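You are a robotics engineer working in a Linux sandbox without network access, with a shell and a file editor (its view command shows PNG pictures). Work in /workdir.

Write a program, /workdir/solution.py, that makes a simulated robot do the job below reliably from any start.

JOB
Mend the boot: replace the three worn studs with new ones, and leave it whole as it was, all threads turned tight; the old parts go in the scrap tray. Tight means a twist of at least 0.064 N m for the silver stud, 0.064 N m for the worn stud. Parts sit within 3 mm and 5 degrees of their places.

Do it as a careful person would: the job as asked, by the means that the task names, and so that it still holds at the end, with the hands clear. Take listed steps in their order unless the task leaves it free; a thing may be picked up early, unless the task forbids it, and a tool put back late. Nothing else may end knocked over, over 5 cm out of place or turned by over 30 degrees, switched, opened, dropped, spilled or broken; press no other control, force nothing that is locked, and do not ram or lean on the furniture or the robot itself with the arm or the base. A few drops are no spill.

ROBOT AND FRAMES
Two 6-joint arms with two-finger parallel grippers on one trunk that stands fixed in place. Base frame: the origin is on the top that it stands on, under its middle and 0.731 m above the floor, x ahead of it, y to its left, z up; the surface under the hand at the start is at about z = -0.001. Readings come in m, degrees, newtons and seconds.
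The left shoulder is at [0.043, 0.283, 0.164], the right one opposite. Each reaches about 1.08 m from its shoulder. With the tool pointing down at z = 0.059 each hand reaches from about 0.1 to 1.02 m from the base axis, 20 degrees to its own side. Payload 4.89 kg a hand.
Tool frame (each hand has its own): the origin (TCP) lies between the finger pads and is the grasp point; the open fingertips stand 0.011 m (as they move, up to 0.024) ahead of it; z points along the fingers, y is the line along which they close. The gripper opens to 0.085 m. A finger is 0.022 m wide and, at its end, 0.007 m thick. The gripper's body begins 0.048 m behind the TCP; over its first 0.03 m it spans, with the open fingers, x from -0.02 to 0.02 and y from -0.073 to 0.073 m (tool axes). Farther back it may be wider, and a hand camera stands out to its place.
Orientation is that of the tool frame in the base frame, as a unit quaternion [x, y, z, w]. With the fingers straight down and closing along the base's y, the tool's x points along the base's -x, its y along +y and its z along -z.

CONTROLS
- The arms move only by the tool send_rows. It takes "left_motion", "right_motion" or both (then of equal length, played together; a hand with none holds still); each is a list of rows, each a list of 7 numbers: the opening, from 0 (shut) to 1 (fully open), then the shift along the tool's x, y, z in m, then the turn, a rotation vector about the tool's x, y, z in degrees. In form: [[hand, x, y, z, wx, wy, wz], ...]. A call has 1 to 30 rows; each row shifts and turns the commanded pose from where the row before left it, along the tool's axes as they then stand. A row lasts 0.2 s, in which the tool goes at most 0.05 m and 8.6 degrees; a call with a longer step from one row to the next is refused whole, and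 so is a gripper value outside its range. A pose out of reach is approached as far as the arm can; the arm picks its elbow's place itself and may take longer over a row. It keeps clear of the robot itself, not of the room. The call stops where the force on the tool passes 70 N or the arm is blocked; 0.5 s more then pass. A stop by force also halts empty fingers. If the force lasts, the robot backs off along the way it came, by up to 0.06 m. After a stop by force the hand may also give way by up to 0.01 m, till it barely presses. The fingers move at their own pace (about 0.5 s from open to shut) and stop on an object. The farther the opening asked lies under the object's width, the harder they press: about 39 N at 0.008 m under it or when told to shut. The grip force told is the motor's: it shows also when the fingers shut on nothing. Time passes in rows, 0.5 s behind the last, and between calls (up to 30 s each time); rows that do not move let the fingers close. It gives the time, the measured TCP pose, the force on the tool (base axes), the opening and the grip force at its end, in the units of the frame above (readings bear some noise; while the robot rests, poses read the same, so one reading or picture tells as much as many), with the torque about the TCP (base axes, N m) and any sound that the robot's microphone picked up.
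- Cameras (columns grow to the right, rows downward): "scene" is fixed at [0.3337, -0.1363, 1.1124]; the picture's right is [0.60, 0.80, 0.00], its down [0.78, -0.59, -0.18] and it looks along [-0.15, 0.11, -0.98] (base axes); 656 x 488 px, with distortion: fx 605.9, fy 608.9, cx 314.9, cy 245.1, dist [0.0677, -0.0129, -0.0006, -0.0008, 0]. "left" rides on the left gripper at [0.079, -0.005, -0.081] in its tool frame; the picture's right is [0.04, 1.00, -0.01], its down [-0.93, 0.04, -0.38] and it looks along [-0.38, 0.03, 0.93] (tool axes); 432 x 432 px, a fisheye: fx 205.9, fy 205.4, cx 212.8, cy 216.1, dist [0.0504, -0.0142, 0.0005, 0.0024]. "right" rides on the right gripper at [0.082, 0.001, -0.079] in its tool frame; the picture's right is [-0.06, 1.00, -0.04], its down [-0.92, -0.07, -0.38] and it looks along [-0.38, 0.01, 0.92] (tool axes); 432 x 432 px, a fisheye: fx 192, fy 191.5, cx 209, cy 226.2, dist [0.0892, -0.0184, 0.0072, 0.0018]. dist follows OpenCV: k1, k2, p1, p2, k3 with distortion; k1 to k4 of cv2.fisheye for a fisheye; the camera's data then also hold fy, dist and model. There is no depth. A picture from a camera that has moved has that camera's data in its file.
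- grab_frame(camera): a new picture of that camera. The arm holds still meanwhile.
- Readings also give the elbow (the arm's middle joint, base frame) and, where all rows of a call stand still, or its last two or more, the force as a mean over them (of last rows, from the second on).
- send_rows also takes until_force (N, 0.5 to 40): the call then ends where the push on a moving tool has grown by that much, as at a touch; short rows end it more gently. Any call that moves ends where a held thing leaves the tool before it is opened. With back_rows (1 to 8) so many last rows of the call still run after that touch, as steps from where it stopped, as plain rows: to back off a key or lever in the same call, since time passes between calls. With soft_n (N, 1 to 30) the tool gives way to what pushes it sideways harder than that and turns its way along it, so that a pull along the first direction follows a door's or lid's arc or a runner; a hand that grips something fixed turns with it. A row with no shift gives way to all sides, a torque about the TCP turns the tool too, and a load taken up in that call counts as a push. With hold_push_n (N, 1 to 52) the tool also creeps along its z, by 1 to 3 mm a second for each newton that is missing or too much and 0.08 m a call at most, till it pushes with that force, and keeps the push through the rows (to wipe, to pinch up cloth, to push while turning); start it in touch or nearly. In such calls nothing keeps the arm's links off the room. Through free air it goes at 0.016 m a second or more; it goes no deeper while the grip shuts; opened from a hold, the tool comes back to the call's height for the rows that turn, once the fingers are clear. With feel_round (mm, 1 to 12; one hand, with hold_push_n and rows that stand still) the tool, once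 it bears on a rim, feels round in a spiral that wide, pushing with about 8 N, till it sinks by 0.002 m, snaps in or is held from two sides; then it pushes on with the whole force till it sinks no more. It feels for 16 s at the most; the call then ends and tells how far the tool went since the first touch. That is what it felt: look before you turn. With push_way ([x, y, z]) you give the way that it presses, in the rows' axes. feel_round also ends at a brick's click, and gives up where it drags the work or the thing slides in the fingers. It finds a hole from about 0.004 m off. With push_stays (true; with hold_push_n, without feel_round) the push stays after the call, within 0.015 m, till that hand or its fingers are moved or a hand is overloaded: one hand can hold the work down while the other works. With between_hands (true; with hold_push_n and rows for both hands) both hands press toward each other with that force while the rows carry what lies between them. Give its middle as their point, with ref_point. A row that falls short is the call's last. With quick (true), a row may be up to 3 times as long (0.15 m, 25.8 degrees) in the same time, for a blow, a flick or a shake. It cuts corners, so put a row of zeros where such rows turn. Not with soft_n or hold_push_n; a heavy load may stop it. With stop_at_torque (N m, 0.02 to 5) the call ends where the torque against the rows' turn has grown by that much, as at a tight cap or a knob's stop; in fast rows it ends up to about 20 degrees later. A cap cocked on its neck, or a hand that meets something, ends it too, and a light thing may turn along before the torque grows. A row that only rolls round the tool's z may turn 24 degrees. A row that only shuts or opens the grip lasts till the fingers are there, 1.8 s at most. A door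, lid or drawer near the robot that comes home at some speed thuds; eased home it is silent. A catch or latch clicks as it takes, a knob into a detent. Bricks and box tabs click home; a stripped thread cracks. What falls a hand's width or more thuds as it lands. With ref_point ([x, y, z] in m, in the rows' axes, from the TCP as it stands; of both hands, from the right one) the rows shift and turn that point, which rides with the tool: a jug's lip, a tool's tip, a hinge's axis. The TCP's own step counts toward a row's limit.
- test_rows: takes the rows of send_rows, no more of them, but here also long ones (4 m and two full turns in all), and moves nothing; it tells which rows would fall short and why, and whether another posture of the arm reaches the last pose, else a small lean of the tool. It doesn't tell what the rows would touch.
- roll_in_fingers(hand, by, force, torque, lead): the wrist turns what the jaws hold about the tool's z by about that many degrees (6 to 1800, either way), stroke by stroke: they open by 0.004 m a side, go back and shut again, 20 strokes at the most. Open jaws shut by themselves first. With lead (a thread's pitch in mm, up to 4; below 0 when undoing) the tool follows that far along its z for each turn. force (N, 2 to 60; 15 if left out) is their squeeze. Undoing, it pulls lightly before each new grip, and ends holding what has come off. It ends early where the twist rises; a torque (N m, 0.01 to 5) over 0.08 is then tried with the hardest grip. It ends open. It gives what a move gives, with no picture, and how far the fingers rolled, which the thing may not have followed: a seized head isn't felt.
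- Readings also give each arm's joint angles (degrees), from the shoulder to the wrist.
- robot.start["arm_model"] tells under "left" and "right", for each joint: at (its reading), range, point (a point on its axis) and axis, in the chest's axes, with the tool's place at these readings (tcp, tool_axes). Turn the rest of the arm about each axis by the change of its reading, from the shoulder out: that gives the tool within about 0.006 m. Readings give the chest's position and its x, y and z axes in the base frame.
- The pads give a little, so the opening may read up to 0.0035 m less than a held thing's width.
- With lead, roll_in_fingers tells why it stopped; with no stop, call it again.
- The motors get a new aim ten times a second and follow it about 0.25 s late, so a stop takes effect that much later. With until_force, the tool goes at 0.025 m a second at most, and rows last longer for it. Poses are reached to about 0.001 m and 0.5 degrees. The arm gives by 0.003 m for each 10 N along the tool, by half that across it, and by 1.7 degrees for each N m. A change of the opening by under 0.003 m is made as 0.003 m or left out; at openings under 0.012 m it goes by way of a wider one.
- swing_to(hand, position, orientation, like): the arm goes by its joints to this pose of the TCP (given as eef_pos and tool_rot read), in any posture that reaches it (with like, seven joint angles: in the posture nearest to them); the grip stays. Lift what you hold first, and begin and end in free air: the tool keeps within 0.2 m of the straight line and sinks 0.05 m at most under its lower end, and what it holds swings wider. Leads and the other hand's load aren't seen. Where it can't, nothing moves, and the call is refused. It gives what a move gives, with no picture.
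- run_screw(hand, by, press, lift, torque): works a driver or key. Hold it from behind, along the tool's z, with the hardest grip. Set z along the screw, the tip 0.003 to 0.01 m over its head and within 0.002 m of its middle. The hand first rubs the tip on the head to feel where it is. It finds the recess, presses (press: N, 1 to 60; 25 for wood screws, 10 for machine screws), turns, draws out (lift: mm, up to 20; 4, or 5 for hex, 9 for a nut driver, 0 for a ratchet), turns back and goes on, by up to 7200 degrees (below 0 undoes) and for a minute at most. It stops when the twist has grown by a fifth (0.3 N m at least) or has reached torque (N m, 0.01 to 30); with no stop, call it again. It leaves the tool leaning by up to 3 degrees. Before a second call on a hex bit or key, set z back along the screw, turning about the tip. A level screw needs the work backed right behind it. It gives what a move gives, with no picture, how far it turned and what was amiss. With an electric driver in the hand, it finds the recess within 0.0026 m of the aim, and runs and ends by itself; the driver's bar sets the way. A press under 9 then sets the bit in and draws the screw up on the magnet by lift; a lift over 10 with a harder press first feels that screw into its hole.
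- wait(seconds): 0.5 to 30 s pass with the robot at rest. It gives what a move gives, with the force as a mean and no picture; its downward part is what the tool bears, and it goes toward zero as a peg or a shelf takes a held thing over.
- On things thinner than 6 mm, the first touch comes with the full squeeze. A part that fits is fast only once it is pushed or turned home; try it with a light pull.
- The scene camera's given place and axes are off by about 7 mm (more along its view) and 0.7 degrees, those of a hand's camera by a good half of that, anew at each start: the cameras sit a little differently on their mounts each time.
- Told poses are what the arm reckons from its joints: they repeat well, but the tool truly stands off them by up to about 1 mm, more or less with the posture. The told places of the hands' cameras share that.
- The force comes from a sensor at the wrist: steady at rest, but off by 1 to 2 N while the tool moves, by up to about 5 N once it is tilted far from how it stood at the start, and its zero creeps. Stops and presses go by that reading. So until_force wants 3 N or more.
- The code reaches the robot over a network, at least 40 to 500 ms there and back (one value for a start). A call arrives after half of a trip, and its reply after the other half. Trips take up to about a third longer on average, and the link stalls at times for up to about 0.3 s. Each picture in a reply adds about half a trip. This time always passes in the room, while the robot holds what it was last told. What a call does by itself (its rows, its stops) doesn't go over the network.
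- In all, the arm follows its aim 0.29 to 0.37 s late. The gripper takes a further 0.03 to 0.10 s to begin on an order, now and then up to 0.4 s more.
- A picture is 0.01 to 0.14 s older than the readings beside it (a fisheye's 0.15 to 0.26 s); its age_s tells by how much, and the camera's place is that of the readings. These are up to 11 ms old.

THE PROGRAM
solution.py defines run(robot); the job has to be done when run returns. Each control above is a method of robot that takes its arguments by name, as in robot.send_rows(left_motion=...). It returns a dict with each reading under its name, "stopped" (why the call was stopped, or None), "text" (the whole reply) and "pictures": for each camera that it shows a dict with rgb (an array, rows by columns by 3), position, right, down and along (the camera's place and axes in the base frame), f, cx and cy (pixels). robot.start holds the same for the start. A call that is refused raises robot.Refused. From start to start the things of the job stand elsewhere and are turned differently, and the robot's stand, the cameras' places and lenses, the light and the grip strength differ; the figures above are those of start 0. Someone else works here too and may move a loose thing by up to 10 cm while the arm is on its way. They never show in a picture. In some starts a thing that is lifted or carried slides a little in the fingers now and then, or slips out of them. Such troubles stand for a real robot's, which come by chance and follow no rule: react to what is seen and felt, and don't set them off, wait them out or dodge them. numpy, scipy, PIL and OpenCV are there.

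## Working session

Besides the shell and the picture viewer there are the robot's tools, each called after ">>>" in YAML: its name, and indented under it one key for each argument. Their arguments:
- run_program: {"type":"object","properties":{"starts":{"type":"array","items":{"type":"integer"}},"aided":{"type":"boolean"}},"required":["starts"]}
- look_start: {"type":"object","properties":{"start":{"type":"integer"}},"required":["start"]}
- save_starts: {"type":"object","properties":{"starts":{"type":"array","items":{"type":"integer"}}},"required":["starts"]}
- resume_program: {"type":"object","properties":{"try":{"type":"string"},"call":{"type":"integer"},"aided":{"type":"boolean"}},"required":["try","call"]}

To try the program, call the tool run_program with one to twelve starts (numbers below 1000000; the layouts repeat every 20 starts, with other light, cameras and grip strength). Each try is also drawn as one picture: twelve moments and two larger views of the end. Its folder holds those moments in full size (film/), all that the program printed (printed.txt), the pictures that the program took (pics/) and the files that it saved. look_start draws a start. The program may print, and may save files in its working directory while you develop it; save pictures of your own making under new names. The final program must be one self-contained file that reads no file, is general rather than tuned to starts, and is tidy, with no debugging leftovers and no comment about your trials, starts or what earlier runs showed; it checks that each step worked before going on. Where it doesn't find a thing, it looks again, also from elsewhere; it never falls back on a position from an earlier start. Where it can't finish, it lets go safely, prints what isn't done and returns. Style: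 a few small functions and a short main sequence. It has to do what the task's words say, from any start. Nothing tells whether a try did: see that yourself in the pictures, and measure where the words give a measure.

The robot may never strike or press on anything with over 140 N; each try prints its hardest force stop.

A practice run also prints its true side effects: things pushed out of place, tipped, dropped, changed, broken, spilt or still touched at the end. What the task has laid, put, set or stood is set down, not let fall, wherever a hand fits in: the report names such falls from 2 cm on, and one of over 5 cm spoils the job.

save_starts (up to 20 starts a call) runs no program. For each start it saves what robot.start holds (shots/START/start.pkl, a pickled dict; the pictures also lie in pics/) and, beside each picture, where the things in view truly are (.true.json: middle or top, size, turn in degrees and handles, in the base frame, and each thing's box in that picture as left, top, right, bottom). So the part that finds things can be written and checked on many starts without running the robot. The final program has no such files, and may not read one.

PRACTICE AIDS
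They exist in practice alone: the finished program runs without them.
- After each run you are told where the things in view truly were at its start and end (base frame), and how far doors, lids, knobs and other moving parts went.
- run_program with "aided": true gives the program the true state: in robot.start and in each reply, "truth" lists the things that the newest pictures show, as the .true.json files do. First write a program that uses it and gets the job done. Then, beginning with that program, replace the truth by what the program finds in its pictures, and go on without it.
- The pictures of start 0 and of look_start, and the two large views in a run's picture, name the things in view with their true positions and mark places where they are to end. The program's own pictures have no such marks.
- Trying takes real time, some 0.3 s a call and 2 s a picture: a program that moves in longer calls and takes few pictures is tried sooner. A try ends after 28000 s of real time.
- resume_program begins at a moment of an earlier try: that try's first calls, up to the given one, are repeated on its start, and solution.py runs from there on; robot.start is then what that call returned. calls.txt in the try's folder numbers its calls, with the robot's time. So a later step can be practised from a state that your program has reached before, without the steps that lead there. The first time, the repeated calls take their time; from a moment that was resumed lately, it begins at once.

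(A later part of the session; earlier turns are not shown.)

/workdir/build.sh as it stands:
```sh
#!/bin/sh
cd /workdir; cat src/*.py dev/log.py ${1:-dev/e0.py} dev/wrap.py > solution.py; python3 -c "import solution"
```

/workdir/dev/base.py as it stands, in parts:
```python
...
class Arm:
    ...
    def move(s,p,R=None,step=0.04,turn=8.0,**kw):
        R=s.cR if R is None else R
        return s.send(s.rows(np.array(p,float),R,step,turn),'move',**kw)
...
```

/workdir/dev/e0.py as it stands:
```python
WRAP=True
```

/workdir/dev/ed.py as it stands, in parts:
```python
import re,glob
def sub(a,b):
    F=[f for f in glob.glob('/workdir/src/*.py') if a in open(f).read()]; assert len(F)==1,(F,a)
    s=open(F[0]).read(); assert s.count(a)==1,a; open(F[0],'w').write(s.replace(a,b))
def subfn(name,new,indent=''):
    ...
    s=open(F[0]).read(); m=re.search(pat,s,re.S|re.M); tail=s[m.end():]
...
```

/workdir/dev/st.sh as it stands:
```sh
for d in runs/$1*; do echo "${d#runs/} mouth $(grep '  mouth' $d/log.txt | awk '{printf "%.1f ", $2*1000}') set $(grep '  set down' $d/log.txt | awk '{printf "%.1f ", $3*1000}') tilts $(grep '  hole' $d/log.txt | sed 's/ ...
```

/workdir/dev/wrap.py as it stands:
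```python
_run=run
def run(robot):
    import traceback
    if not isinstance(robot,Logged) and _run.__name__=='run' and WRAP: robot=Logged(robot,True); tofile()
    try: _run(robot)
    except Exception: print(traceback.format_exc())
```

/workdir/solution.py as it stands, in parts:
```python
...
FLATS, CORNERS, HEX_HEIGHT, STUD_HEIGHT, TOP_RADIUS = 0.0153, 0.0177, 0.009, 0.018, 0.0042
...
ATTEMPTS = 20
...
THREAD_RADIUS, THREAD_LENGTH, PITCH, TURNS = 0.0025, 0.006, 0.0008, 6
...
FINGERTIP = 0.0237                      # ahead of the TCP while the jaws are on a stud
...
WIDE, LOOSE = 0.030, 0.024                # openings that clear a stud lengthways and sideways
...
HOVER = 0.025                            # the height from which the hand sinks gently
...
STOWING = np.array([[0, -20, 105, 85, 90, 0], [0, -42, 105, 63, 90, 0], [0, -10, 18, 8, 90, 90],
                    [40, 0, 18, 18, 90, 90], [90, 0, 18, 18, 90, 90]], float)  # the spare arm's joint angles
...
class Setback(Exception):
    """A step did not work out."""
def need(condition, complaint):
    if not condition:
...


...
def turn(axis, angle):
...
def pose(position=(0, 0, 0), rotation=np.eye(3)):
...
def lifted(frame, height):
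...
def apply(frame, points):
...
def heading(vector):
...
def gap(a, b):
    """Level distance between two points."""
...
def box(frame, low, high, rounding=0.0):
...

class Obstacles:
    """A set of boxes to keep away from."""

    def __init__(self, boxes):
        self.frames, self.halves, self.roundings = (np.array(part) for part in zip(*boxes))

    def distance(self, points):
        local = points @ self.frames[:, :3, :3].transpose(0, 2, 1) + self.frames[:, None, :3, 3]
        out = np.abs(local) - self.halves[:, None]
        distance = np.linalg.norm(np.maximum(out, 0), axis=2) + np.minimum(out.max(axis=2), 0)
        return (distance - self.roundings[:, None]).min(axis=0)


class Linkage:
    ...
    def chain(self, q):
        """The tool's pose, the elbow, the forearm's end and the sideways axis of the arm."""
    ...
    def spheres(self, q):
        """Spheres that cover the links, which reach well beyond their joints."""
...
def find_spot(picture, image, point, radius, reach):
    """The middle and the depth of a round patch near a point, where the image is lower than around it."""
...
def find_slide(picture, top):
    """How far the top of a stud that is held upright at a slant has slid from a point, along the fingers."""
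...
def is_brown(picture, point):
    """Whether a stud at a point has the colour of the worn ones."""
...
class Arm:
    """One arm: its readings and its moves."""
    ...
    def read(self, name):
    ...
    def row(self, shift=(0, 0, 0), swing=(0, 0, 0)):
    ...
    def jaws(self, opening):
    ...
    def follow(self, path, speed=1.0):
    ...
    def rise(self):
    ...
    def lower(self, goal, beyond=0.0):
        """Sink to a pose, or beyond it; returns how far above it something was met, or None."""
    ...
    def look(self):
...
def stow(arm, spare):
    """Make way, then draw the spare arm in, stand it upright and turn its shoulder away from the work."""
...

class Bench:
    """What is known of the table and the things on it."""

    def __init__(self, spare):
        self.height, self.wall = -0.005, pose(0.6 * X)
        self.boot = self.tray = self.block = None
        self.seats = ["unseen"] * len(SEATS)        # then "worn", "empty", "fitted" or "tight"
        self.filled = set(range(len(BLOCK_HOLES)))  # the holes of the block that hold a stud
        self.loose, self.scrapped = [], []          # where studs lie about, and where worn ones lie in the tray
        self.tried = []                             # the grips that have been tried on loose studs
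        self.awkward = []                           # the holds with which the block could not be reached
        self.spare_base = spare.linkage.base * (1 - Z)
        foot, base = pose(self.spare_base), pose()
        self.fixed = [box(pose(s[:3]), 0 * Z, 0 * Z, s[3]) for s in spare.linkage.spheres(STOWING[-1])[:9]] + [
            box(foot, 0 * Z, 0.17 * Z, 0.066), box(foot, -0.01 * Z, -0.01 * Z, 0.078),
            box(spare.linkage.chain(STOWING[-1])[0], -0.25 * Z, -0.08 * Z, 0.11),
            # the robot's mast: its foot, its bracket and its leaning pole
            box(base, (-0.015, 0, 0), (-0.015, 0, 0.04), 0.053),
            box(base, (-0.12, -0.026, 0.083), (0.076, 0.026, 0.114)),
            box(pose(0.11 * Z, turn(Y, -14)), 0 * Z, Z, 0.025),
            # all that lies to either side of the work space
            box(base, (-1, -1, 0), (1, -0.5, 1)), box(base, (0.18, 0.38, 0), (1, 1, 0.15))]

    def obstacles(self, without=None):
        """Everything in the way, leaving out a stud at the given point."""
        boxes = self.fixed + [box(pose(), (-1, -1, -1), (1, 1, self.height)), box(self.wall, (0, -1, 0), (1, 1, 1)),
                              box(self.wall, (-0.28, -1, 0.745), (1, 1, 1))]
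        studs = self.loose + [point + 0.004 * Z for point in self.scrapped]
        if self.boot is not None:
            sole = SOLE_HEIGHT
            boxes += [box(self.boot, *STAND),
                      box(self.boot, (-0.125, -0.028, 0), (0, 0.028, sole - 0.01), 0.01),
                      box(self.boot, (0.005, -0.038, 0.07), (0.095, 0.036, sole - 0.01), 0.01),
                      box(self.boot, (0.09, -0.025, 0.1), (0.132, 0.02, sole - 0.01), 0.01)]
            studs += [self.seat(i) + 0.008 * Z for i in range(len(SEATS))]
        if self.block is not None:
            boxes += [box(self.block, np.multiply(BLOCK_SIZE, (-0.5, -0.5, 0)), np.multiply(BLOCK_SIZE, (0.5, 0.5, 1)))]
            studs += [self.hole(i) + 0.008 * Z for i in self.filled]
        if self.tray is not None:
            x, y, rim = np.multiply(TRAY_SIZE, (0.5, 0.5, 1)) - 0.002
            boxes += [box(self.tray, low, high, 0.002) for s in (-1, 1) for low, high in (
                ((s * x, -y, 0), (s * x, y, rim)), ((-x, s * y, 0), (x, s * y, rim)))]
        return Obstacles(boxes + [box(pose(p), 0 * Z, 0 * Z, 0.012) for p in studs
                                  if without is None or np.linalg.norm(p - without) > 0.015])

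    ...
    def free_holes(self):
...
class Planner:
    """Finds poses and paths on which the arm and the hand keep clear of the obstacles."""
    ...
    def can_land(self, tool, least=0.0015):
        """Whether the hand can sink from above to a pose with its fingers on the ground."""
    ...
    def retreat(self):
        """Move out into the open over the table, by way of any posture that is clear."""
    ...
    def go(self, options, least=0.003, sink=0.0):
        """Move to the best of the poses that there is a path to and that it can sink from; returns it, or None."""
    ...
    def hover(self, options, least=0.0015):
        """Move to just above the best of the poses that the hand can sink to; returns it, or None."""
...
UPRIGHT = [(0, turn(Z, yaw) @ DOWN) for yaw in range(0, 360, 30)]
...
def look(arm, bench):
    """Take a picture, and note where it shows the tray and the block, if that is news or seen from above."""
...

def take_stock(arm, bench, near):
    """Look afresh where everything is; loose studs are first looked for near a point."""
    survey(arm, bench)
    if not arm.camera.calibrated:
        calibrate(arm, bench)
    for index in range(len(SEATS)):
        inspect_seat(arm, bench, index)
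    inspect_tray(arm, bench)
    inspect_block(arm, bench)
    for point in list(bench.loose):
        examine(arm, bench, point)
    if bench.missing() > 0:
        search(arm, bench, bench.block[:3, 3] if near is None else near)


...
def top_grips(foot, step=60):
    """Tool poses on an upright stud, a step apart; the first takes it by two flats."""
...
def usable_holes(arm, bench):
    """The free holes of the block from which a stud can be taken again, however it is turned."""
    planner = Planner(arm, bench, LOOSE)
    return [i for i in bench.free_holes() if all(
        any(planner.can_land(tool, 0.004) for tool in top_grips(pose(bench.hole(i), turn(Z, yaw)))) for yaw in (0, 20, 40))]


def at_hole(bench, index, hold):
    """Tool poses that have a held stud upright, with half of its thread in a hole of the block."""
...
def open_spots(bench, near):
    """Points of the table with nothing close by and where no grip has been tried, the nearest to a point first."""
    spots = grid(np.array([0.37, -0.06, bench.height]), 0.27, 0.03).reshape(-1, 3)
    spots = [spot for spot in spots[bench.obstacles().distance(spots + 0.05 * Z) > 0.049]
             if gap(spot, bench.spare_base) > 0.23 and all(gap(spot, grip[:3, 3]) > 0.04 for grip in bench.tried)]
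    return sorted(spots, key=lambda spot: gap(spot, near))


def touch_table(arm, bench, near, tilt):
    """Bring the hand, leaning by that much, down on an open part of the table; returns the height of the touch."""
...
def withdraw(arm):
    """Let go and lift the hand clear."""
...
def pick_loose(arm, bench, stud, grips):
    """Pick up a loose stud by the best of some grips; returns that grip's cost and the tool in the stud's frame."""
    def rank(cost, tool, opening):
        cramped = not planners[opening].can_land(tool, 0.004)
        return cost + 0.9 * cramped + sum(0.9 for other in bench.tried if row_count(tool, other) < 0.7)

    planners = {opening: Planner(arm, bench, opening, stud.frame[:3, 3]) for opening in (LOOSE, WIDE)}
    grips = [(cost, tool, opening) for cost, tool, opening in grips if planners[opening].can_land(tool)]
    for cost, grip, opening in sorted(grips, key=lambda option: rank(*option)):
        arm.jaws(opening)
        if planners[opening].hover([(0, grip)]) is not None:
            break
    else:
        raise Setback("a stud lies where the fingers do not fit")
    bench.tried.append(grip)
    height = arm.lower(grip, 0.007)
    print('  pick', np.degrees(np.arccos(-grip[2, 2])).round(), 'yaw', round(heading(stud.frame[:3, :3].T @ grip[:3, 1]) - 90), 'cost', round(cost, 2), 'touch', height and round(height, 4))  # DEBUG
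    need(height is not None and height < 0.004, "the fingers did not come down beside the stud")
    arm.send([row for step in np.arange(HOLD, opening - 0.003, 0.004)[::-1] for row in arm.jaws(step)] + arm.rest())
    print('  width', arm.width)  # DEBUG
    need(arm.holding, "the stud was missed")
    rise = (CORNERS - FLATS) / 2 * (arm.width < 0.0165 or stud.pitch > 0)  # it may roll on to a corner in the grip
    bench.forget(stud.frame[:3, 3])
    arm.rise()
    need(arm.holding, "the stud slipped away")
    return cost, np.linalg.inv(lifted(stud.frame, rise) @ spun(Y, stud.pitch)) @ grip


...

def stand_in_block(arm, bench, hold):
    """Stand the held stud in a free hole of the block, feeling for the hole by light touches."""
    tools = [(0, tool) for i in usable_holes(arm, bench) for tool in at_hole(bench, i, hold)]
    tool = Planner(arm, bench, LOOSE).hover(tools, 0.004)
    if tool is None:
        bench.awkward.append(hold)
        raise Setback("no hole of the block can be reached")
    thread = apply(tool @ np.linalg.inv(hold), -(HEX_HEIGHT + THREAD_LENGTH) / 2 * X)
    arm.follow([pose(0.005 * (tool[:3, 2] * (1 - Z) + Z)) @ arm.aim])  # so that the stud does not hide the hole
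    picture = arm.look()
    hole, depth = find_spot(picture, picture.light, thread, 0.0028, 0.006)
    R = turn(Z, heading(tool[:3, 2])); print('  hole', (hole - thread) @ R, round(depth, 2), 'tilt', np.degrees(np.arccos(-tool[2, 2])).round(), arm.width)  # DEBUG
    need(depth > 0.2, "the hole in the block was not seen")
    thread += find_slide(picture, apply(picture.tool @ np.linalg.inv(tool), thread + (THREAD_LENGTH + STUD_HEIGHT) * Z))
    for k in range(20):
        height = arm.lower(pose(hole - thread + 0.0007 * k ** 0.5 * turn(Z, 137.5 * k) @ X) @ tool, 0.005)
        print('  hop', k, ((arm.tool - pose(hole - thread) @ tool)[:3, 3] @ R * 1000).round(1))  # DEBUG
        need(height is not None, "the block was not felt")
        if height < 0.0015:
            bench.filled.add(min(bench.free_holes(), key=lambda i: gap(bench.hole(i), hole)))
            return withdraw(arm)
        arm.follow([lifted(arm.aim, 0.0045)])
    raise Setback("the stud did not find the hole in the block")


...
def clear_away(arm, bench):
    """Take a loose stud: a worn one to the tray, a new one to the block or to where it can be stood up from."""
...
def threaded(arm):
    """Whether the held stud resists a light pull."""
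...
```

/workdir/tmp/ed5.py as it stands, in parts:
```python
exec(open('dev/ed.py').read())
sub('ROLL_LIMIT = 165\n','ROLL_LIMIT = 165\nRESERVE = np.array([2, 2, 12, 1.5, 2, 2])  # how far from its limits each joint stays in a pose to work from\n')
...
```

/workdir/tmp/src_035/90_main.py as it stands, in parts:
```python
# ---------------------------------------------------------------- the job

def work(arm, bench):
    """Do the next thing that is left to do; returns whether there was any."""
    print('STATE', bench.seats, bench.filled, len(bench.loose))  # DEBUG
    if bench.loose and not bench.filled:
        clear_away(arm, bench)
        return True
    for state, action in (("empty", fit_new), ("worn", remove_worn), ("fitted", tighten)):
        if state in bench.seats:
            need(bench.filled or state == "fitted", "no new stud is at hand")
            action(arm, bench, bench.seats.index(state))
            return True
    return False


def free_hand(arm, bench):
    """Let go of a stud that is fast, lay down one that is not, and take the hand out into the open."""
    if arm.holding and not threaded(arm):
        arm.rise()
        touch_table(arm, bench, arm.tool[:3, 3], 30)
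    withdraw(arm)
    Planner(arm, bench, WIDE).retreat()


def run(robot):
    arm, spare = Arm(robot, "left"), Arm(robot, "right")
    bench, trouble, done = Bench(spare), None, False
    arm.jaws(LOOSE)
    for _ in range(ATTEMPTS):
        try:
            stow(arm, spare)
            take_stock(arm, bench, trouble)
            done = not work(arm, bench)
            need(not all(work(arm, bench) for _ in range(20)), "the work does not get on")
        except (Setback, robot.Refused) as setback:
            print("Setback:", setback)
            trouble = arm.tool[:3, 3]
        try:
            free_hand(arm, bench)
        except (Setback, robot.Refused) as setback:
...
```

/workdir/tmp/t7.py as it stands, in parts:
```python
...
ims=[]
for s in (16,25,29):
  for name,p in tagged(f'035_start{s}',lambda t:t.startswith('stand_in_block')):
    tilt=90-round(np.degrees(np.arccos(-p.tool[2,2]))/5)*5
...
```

```bash
cd /workdir && for s in 42 58 60 70; do echo == $s; grep '  hole\|  slide\|  hop' runs/039_start$s/log.txt | awk '/hop/{l=$0;next}{if(l)print l; l=""; print}END{print l}'; done; sed -i 's/for s in (16,25,29)/for s in sys.argv[2:]/; s/035_start/{sys.argv[1]}_start/' tmp/t7.py; python3 tmp/t7.py 039 42 58 60 70; grep -B24 'did not take' runs/039_start70/log.txt | cut -c1-150 | sed 's/t=[0-9./]* //'; grep -B4 'Setback' runs/039_start60/log.txt | cut -c1-150
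```

```text
== 42
  hole [ 0.0008  0.0007 -0.    ] 1.32 tilt 70.0 0.0176
  slide 0.84 -0.0032
  hop 13 [-2.9 -0.   0.2]
  hole [ 0.0013  0.0012 -0.    ] 1.43 tilt 70.0 0.0176
  slide 0.86 -0.0022
  hop 13 [-2.9  0.7 -0. ]
== 58
  hole [-0.0002  0.0005  0.    ] 1.66 tilt 70.0 0.0175
  slide 0.73 -0.0028
  hop 5 [-1.7 -0.5 -0.1]
  hole [-0.0007  0.0014  0.    ] 1.85 tilt 70.0 0.0175
  slide 0.88 -0.0002
  hop 0 [ 0.3 -1.  -0.1]
== 60
  hole [0.0003 0.0005 0.    ] 1.6 tilt 70.0 0.0176
  slide 0.91 -0.002
  hop 0 [-0.  -0.4 -0.1]
  hole [-0.0001  0.002   0.    ] 1.68 tilt 70.0 0.0176
  slide 0.88 -0.0033
  hop 5 [-2.1 -0.1 -0.5]
== 70
  hole [-0.0002  0.0015  0.    ] 1.22 tilt 65.0 0.0177
  slide 0.87 -0.0011
  hop 0 [-0.3 -0.1  0.1]
  hole [ 0.0001 -0.0004  0.    ] 1.28 tilt 60.0 0.0177
  slide 0.87 -0.0014
  hop 0 [-0.7  0.5 -0.1]
  hole [0.0014 0.0001 0.    ] 1.4 tilt 60.0 0.0177
  slide 0.9 -0.0014
  hop 3 [-1.  -0.7  0. ]
039_start42:228 20 [ 0.3 -0.   0.2] 0 -0.011820382042205473 [0.015, 0.018, 0.024]
039_start42:385 20 [0.1 0.3 1.7] 0 -0.010291934164735894 [0.015, 0.018, 0.024]
039_start58:257 20 [0.5 0.5 0.9] 0 -0.011057265175343722 [0.015, 0.018, 0.024]
039_start58:394 20 [ 0.1 -0.4  4.7] 1 -0.007253267280594951 [0.015, 0.018, 0.024]
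039_start60:239 20 [0.7 0.7 2.3] 1 -0.010684387537675685 [0.015, 0.018, 0.024]
039_start60:430 20 [ 0.9  0.7 -0.7] 0 -0.012703129990004412 [0.015, 0.018, 0.024]
039_start70:245 25 [-0.3 -0.6  2.2] 1 -0.009797017825392731 [0.015, 0.018, 0.024]
039_start70:447 30 [-0.1  0.2  1.2] 1 -0.010756839684545896 [0.015, 0.018, 0.024]
039_start70:608 30 [-0.5  0.   1.9] 1 -0.010092512319513157 [0.015, 0.018, 0.024]
  seat 4 0.64 [-0.0001 -0.001   0.009 ] 7 1.43 False
  #513 l12  p=[0.1877, -0.2409, 0.0821] F=[-0.9, -0.1, 0.5] Tz=0.03 w=0.0245 gf=0.0 j6=127.6
  #515 picture inspect_hole/take_new
  new [0.0005 0.0007 0.009 ] 0.45 0.01
  #517 l25  p=[0.1461, -0.309, 0.0654] F=[-0.69, -0.35, 0.37] Tz=0.02 w=0.0245 gf=0.1 j6=-17.3
  #518 l10 {'until_force': 3.5} p=[0.1458, -0.309, 0.0409] F=[-0.6, -0.3, -0.2] Tz=0.04 w=0.0245 gf=0.0 j6=-17.3
  #519 l3  p=[0.1458, -0.3091, 0.0409] F=[-0.65, -0.24, 0.31] Tz=0.04 w=0.0152 gf=19.2 j6=-17.3
  #520 l3  p=[0.1459, -0.3092, 0.0655] F=[-0.5, 0.1, -0.2] Tz=0.02 w=0.0152 gf=19.9 j6=-17.3
  #522 l30  p=[0.1723, -0.1829, 0.161] F=[-0.5, -0.3, 0.2] Tz=0.02 w=0.0152 gf=20.1 j6=83.0
  #523 l24  p=[0.1695, -0.0726, 0.1992] F=[-0.6, -1.1, 0.5] Tz=0.03 w=0.0152 gf=19.8 j6=161.7
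  #524 l17 {'until_force': 3.5} p=[0.1698, -0.073, 0.1767] F=[-0.6, -0.6, 0.8] Tz=0.03 w=0.0161 gf=20.9 j6=161.7 STOP
  mouth 0.0010003032009011092
  #525 l6 {'hold_push_n': 4} p=[0.1699, -0.0732, 0.1767] F=[-0.4, 0.3, 5.8] Tz=0.02 w=0.0161 gf=21.0 j6=165.0
  pushed 0.0
  #526 l15 {'hold_push_n': 4} p=[0.1695, -0.0736, 0.1755] F=[-3.3, -1.9, 6.1] Tz=0.03 w=0.0155 gf=19.7 j6=-165.4
  turned -0.0012
  #527 l3  p=[0.1696, -0.0734, 0.1768] F=[-1.03, -0.3, 0.33] Tz=0.03 w=0.0155 gf=20.1 j6=-164.8
  pull -0.2 0.0013
  #528 l20 {'hold_push_n': 4} p=[0.1695, -0.0735, 0.1756] F=[-1.1, -0.3, 5.5] Tz=0.04 w=0.0155 gf=19.5 j6=165.1
  pushed -0.0011
  #529 l15 {'hold_push_n': 4} p=[0.1696, -0.0735, 0.1757] F=[-2.3, -2.7, 3.2] Tz=0.04 w=0.0155 gf=20.3 j6=-164.9
  turned -0.001
  #530 l3  p=[0.1693, -0.0733, 0.177] F=[-0.98, -0.19, -0.05] Tz=0.02 w=0.0155 gf=20.1 j6=-165.1
  pull -0.6 0.0013
Setback: the thread did not take
  #309 t=658.6/554 l7  p=[0.2373, -0.2321, 0.0667] F=[-0.45, 0.54, -0.15] Tz=0.0 w=0.0239 gf=0.1 j6=143.1
  #310 t=661.6/556 l10 {'until_force': 3.5} p=[0.2375, -0.2322, 0.0418] F=[-0.4, 0.4, 0.0] Tz=0.02 w=0.0239 gf=0.1 j6=143.1
  #311 t=663.5/557 l3  p=[0.2374, -0.2322, 0.0418] F=[-0.27, 0.48, 0.1] Tz=0.02 w=0.0151 gf=25.6 j6=143.1
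  #312 t=665.3/559 l3  p=[0.2374, -0.232, 0.0669] F=[-0.3, 0.4, -0.4] Tz=0.0 w=0.0088 gf=0.1 j6=143.1 STOP >> stopped in row 3 (left hand): the held t
Setback: stopped in row 3 (left hand): the held thing left the tool; the commanded pose is now the measured one
```

View /workdir/tmp/a.png

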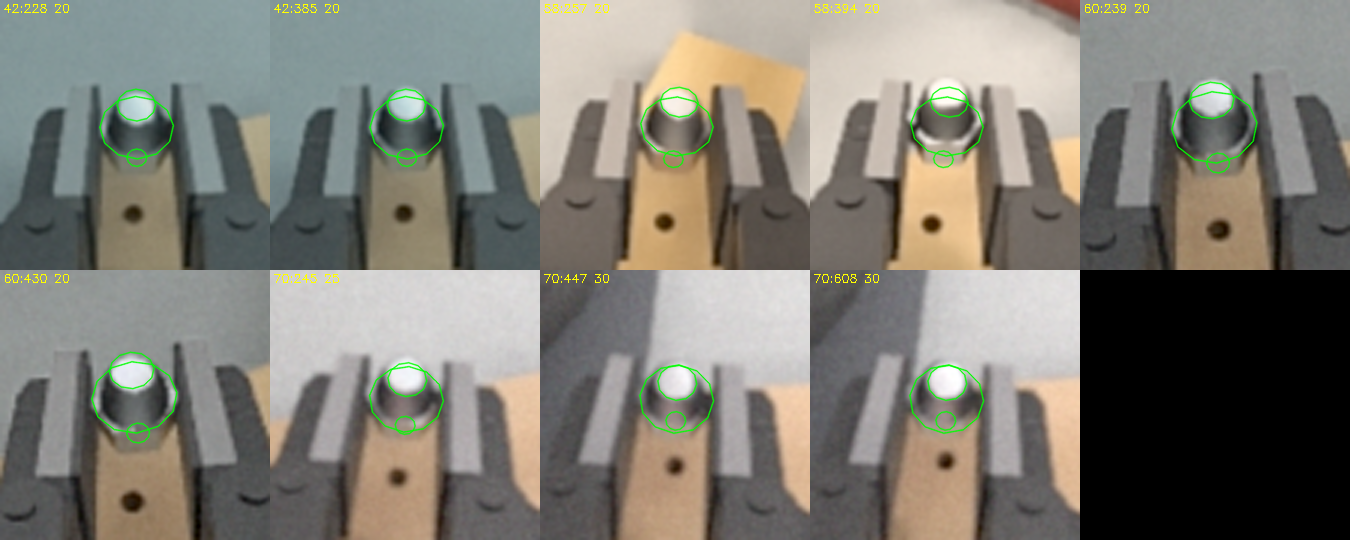

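```bash
cd /workdir && cat > tmp/e.py <<'E'
exec(open('dev/ed.py').read())
subfn('stand_in_block','''
def aim_at_hole(arm, tool, hold):
    """The hole below the hovering hand, and the pose near a planned one that has the held stud's thread in it."""
    thread = apply(tool @ np.linalg.inv(hold), -(HEX_HEIGHT + THREAD_LENGTH) / 2 * X)
    arm.follow([pose(0.005 * (tool[:3, 2] * (1 - Z) + Z)) @ arm.aim])  # so that the stud does not hide the hole
    picture = arm.look()
    hole, depth = find_spot(picture, picture.light, thread, 0.0028, 0.006)
    print('  hole', (hole - thread) @ turn(Z, heading(tool[:3, 2])), round(depth, 2), 'tilt', np.degrees(np.arccos(-tool[2, 2])).round(), arm.width)  # DEBUG
    need(depth > 0.2, "the hole in the block was not seen")
    slide = find_slide(picture, apply(picture.tool @ np.linalg.inv(hold), (STUD_HEIGHT - HEX_HEIGHT / 2) * X))
    return hole, pose(hole - thread - slide) @ tool


def stand_in_block(arm, bench, hold):
    """Stand the held stud in a free hole of the block, feeling for the hole by light touches."""
    tools = [(0, tool) for i in usable_holes(arm, bench) for tool in at_hole(bench, i, hold)]
    tool = Planner(arm, bench, LOOSE).hover(tools, 0.004)
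    if tool is None:
        bench.awkward.append(hold)
        raise Setback("no hole of the block can be reached")
    hole, tool = aim_at_hole(arm, tool, hold)
    for k in range(20):
        height = arm.lower(pose(0.0007 * k ** 0.5 * turn(Z, 137.5 * k) @ X) @ tool, 0.005)
        print('  hop', k, ((arm.tool - tool)[:3, 3] @ turn(Z, heading(tool[:3, 2])) * 1000).round(1))  # DEBUG
        need(height is not None, "the block was not felt")
        if height < 0.0015:
            bench.filled.add(min(bench.free_holes(), key=lambda i: gap(bench.hole(i), hole)))
            return withdraw(arm)
        arm.follow([lifted(arm.aim, 0.0045)])
    raise Setback("the stud did not find the hole in the block")
''')
sub('''    else:
        raise Setback("a stud lies where the fingers do not fit")''','''    else:
        bench.loose.reverse()  # so that another stud is tried next
        raise Setback("a stud lies where the fingers do not fit")''')
sub('''def take_stock(arm, bench, near):
    """Look afresh where everything is; loose studs are first looked for near a point."""''','''def take_stock(arm, bench):
    """Look afresh where everything is."""''')
sub("bench.block[:3, 3] if near is None else near)","bench.block[:3, 3] if bench.trouble is None else bench.trouble)")
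sub('''        self.spare_base =''','''        self.trouble = None                         # where the hand was at the last setback
        self.spare_base =''')
open('src/90_main.py','w').write('''# ---------------------------------------------------------------- the job

def next_step(arm, bench):
    """Do the next thing that is left to do; returns whether there was any."""
    print('STATE', bench.seats, bench.filled, len(bench.loose))  # DEBUG
    if bench.loose and not bench.filled:
        clear_away(arm, bench)
        return True
    for state, action in (("empty", fit_new), ("worn", remove_worn), ("fitted", tighten)):
        if state in bench.seats:
            need(bench.filled or state == "fitted", "no new stud is at hand")
            action(arm, bench, bench.seats.index(state))
            return True
    return False


def mend(arm, bench):
    """Look everything over and do what is left to do; returns whether the look found the job done."""
    stow(arm, bench.spare)
    take_stock(arm, bench)
    for steps in range(20):
        if not next_step(arm, bench):
            return steps == 0
    raise Setback("the work does not get on")


def free_hand(arm, bench):
    """Let go of a stud that is fast, lay down one that is not, and take the hand out into the open."""
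    if arm.holding and not threaded(arm):
        arm.rise()
        touch_table(arm, bench, arm.tool[:3, 3], 30)
    withdraw(arm)
    Planner(arm, bench, WIDE).retreat()


def attempt(task, arm, bench):
    """The result of a task, or None after a setback."""
    try:
        return task(arm, bench)
    except (Setback, arm.robot.Refused) as setback:
        print("Setback:", setback)
        bench.trouble = arm.tool[:3, 3]
        return None


def run(robot):
    arm, bench = Arm(robot, "left"), Bench(Arm(robot, "right"))
    arm.jaws(LOOSE)
    for _ in range(ATTEMPTS):
        done = attempt(mend, arm, bench)
        attempt(free_hand, arm, bench)
        if done:
            print("The boot is mended: all six studs are tight and the worn ones are in the tray.")
            return
    print(f"Not done. The seats are: {', '.join(bench.seats)}. Worn studs in the tray: {len(bench.scrapped)}.")
''')
sub('''        self.spare_base = spare.linkage.base * (1 - Z)
        foot, base = pose(self.spare_base), pose()
        self.fixed = [box(pose(s[:3]), 0 * Z, 0 * Z, s[3]) for s in spare.linkage.spheres(STOWING[-1])[:9]] + [
            box(foot, 0 * Z, 0.17 * Z, 0.066), box(foot, -0.01 * Z, -0.01 * Z, 0.078),
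            box(spare.linkage.chain(STOWING[-1])[0], -0.25 * Z, -0.08 * Z, 0.11),
            # the robot's mast: its foot, its bracket and its leaning pole
            box(base, (-0.015, 0, 0), (-0.015, 0, 0.04), 0.053),
            box(base, (-0.12, -0.026, 0.083), (0.076, 0.026, 0.114)),
            box(pose(0.11 * Z, turn(Y, -14)), 0 * Z, Z, 0.025),
            # all that lies to either side of the work space
            box(base, (-1, -1, 0), (1, -0.5, 1)), box(base, (0.18, 0.38, 0), (1, 1, 0.15))]
''','''        self.spare, self.fixed = spare, fixtures(spare.linkage)
''')
sub('''class Bench:''','''# ---------------------------------------------------------------- planning

def fixtures(spare):
    """Boxes round the stowed spare arm, the robot's mast and all that lies to either side of the work space."""
    foot = pose(spare.base * (1 - Z))
    arm = [ball(sphere[:3], sphere[3]) for sphere in spare.spheres(STOWING[-1])[:9]]
    arm += [box(foot, 0 * Z, 0.17 * Z, 0.066), ball(apply(foot, -0.01 * Z), 0.078),
            box(spare.chain(STOWING[-1])[0], -0.25 * Z, -0.08 * Z, 0.11)]
    mast = [box(pose(-0.015 * X), 0 * Z, 0.04 * Z, 0.053), box(pose(), (-0.12, -0.026, 0.083), (0.076, 0.026, 0.114)),
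            box(pose(0.11 * Z, turn(Y, -14)), 0 * Z, Z, 0.025)]
    sides = [box(pose(), (-1, -1, 0), (1, -0.5, 1)), box(pose(), (0.18, 0.38, 0), (1, 1, 0.15))]
    return arm + mast + sides


class Bench:''')
sub("gap(spot, bench.spare_base) > 0.23 and all(","gap(spot, bench.spare.linkage.base) > 0.23\n             and all(")
sub('''        return Obstacles(boxes + [box(pose(p), 0 * Z, 0 * Z, 0.012) for p in studs
                                  if without is None or np.linalg.norm(p - without) > 0.015])''','''        return Obstacles(boxes + [ball(point, 0.012) for point in studs
                                  if without is None or np.linalg.norm(point - without) > 0.015])''')
sub('''class Obstacles:''','''def ball(centre, radius):
    return box(pose(centre), 0 * Z, 0 * Z, radius)


class Obstacles:''')
E
python3 tmp/e.py; cat > final.sh <<'E'
#!/bin/sh
cd /workdir; cat src/*.py | grep -v '# DEBUG$' > solution.py; python3 -c "import solution"
E
chmod +x final.sh; ./final.sh; awk 'length>120{print FILENAME":"FNR": "$0}' solution.py; python3 -m pyflakes solution.py 2>&1 | head; cat runs/03[4-9]*/log.txt | grep -o '>> .*' | sed 's/[0-9.]\+/N/g' | cut -c1-110 | sort | uniq -c | sort -rn | head -20
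```

```text
solution.py:436:     return [point for point in points[(hue == ndimage.maximum_filter(hue, 21)) & (hue > 0.24)] if is_brown(picture, point)]
solution.py:504:         return self.row(np.round(move[:3, 3], 4), np.round(Rotation.from_matrix(move[:3, :3]).as_rotvec(degrees=True), 2))
solution.py:763:         over = self.go([(cost + sum(0.3 for more in (2, 4) if not self.can_land(tool, more * least)), lifted(tool, HOVER))
solution.py:866:         return np.concatenate([*errors, 50 * v[:3], 30 * v[3:6], [2e4 * height_known * (bench.boot[2, 3] - bench.height)]])
solution.py:1043:         any(planner.can_land(tool, 0.004) for tool in top_grips(pose(bench.hole(i), turn(Z, yaw)))) for yaw in (0, 20, 40))]
solution.py:1174:     place = Planner(arm, bench, WIDE).hover([(0, pose(spot + FINGERTIP * Z, axes)) for spot in spots for _, axes in UPRIGHT])
python3.13: No module named pyflakes
    103 >> stopped in row N (left hand): the torque grew by the amount asked; the commanded pose is now the measured o
     17 >> left hand out of reach, approached as far as the arm can: row N (row N: joint N at its end (N is at the sho
      6 >> stopped in row N (left hand): the held thing left the tool; the commanded pose is now the measured one
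```

```bash
cd /workdir && grep -c 'out of reach' runs/03[4-9]*/log.txt | grep -v ':0'; cat > tmp/e.py <<'E'
exec(open('dev/ed.py').read())
sub('''    return [point for point in points[(hue == ndimage.maximum_filter(hue, 21)) & (hue > 0.24)] if is_brown(picture, point)]''','''    peaks = points[(hue == ndimage.maximum_filter(hue, 21)) & (hue > 0.24)]
    return [point for point in peaks if is_brown(picture, point)]''')
sub('''        return self.row(np.round(move[:3, 3], 4), np.round(Rotation.from_matrix(move[:3, :3]).as_rotvec(degrees=True), 2))''','''        swing = Rotation.from_matrix(move[:3, :3]).as_rotvec(degrees=True)
        return self.row(np.round(move[:3, 3], 4), np.round(swing, 2))''')
sub('''        over = self.go([(cost + sum(0.3 for more in (2, 4) if not self.can_land(tool, more * least)), lifted(tool, HOVER))
                        for cost, tool in options if self.can_land(tool, least)], least, HOVER + 0.003)
''','''        above = [(cost + sum(0.3 for more in (2, 4) if not self.can_land(tool, more * least)), lifted(tool, HOVER))
                 for cost, tool in options if self.can_land(tool, least)]
        over = self.go(above, least, HOVER + 0.003)
''')
sub('''        return np.concatenate([*errors, 50 * v[:3], 30 * v[3:6], [2e4 * height_known * (bench.boot[2, 3] - bench.height)]])''','''        floating = height_known * (bench.boot[2, 3] - bench.height)
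        return np.concatenate([*errors, 50 * v[:3], 30 * v[3:6], [2e4 * floating]])''')
sub('''    planner = Planner(arm, bench, LOOSE)
    return [i for i in bench.free_holes() if all(
        any(planner.can_land(tool, 0.004) for tool in top_grips(pose(bench.hole(i), turn(Z, yaw)))) for yaw in (0, 20, 40))]''','''    def can_take(foot):
        return any(planner.can_land(tool, 0.004) for tool in top_grips(foot))

    planner = Planner(arm, bench, LOOSE)
    return [i for i in bench.free_holes() if all(can_take(pose(bench.hole(i), turn(Z, yaw))) for yaw in (0, 20, 40))]''')
sub('''    place = Planner(arm, bench, WIDE).hover([(0, pose(spot + FINGERTIP * Z, axes)) for spot in spots for _, axes in UPRIGHT])''','''    places = [(0, pose(spot + FINGERTIP * Z, axes)) for spot in spots for _, axes in UPRIGHT]
    place = Planner(arm, bench, WIDE).hover(places)''')
E
python3 tmp/e.py; ./final.sh; python3 - <<'E'
import ast,re,collections
s=open('/workdir/solution.py').read(); t=ast.parse(s)
names=[n.name for n in ast.walk(t) if isinstance(n,(ast.FunctionDef,ast.ClassDef))]+[x.id for n in t.body if isinstance(n,ast.Assign) for x in ast.walk(n.targets[0]) if isinstance(x,ast.Name)]
print([n for n in names if len(re.findall(r'\b'+n+r'\b',s))<2])
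print(sorted([(n.end_lineno-n.lineno+1,n.name) for n in ast.walk(t) if isinstance(n,ast.FunctionDef)])[-8:], len(s.splitlines()))
E
./build.sh
```

```text
runs/034_start16/log.txt:34
['run']
[(18, 'inspect_seat'), (18, 'joints'), (18, 'lay_out'), (20, 'find_boot'), (20, 'sight_worn'), (21, 'obstacles'), (25, 'examine'), (25, 'pick_loose')] 1394
```

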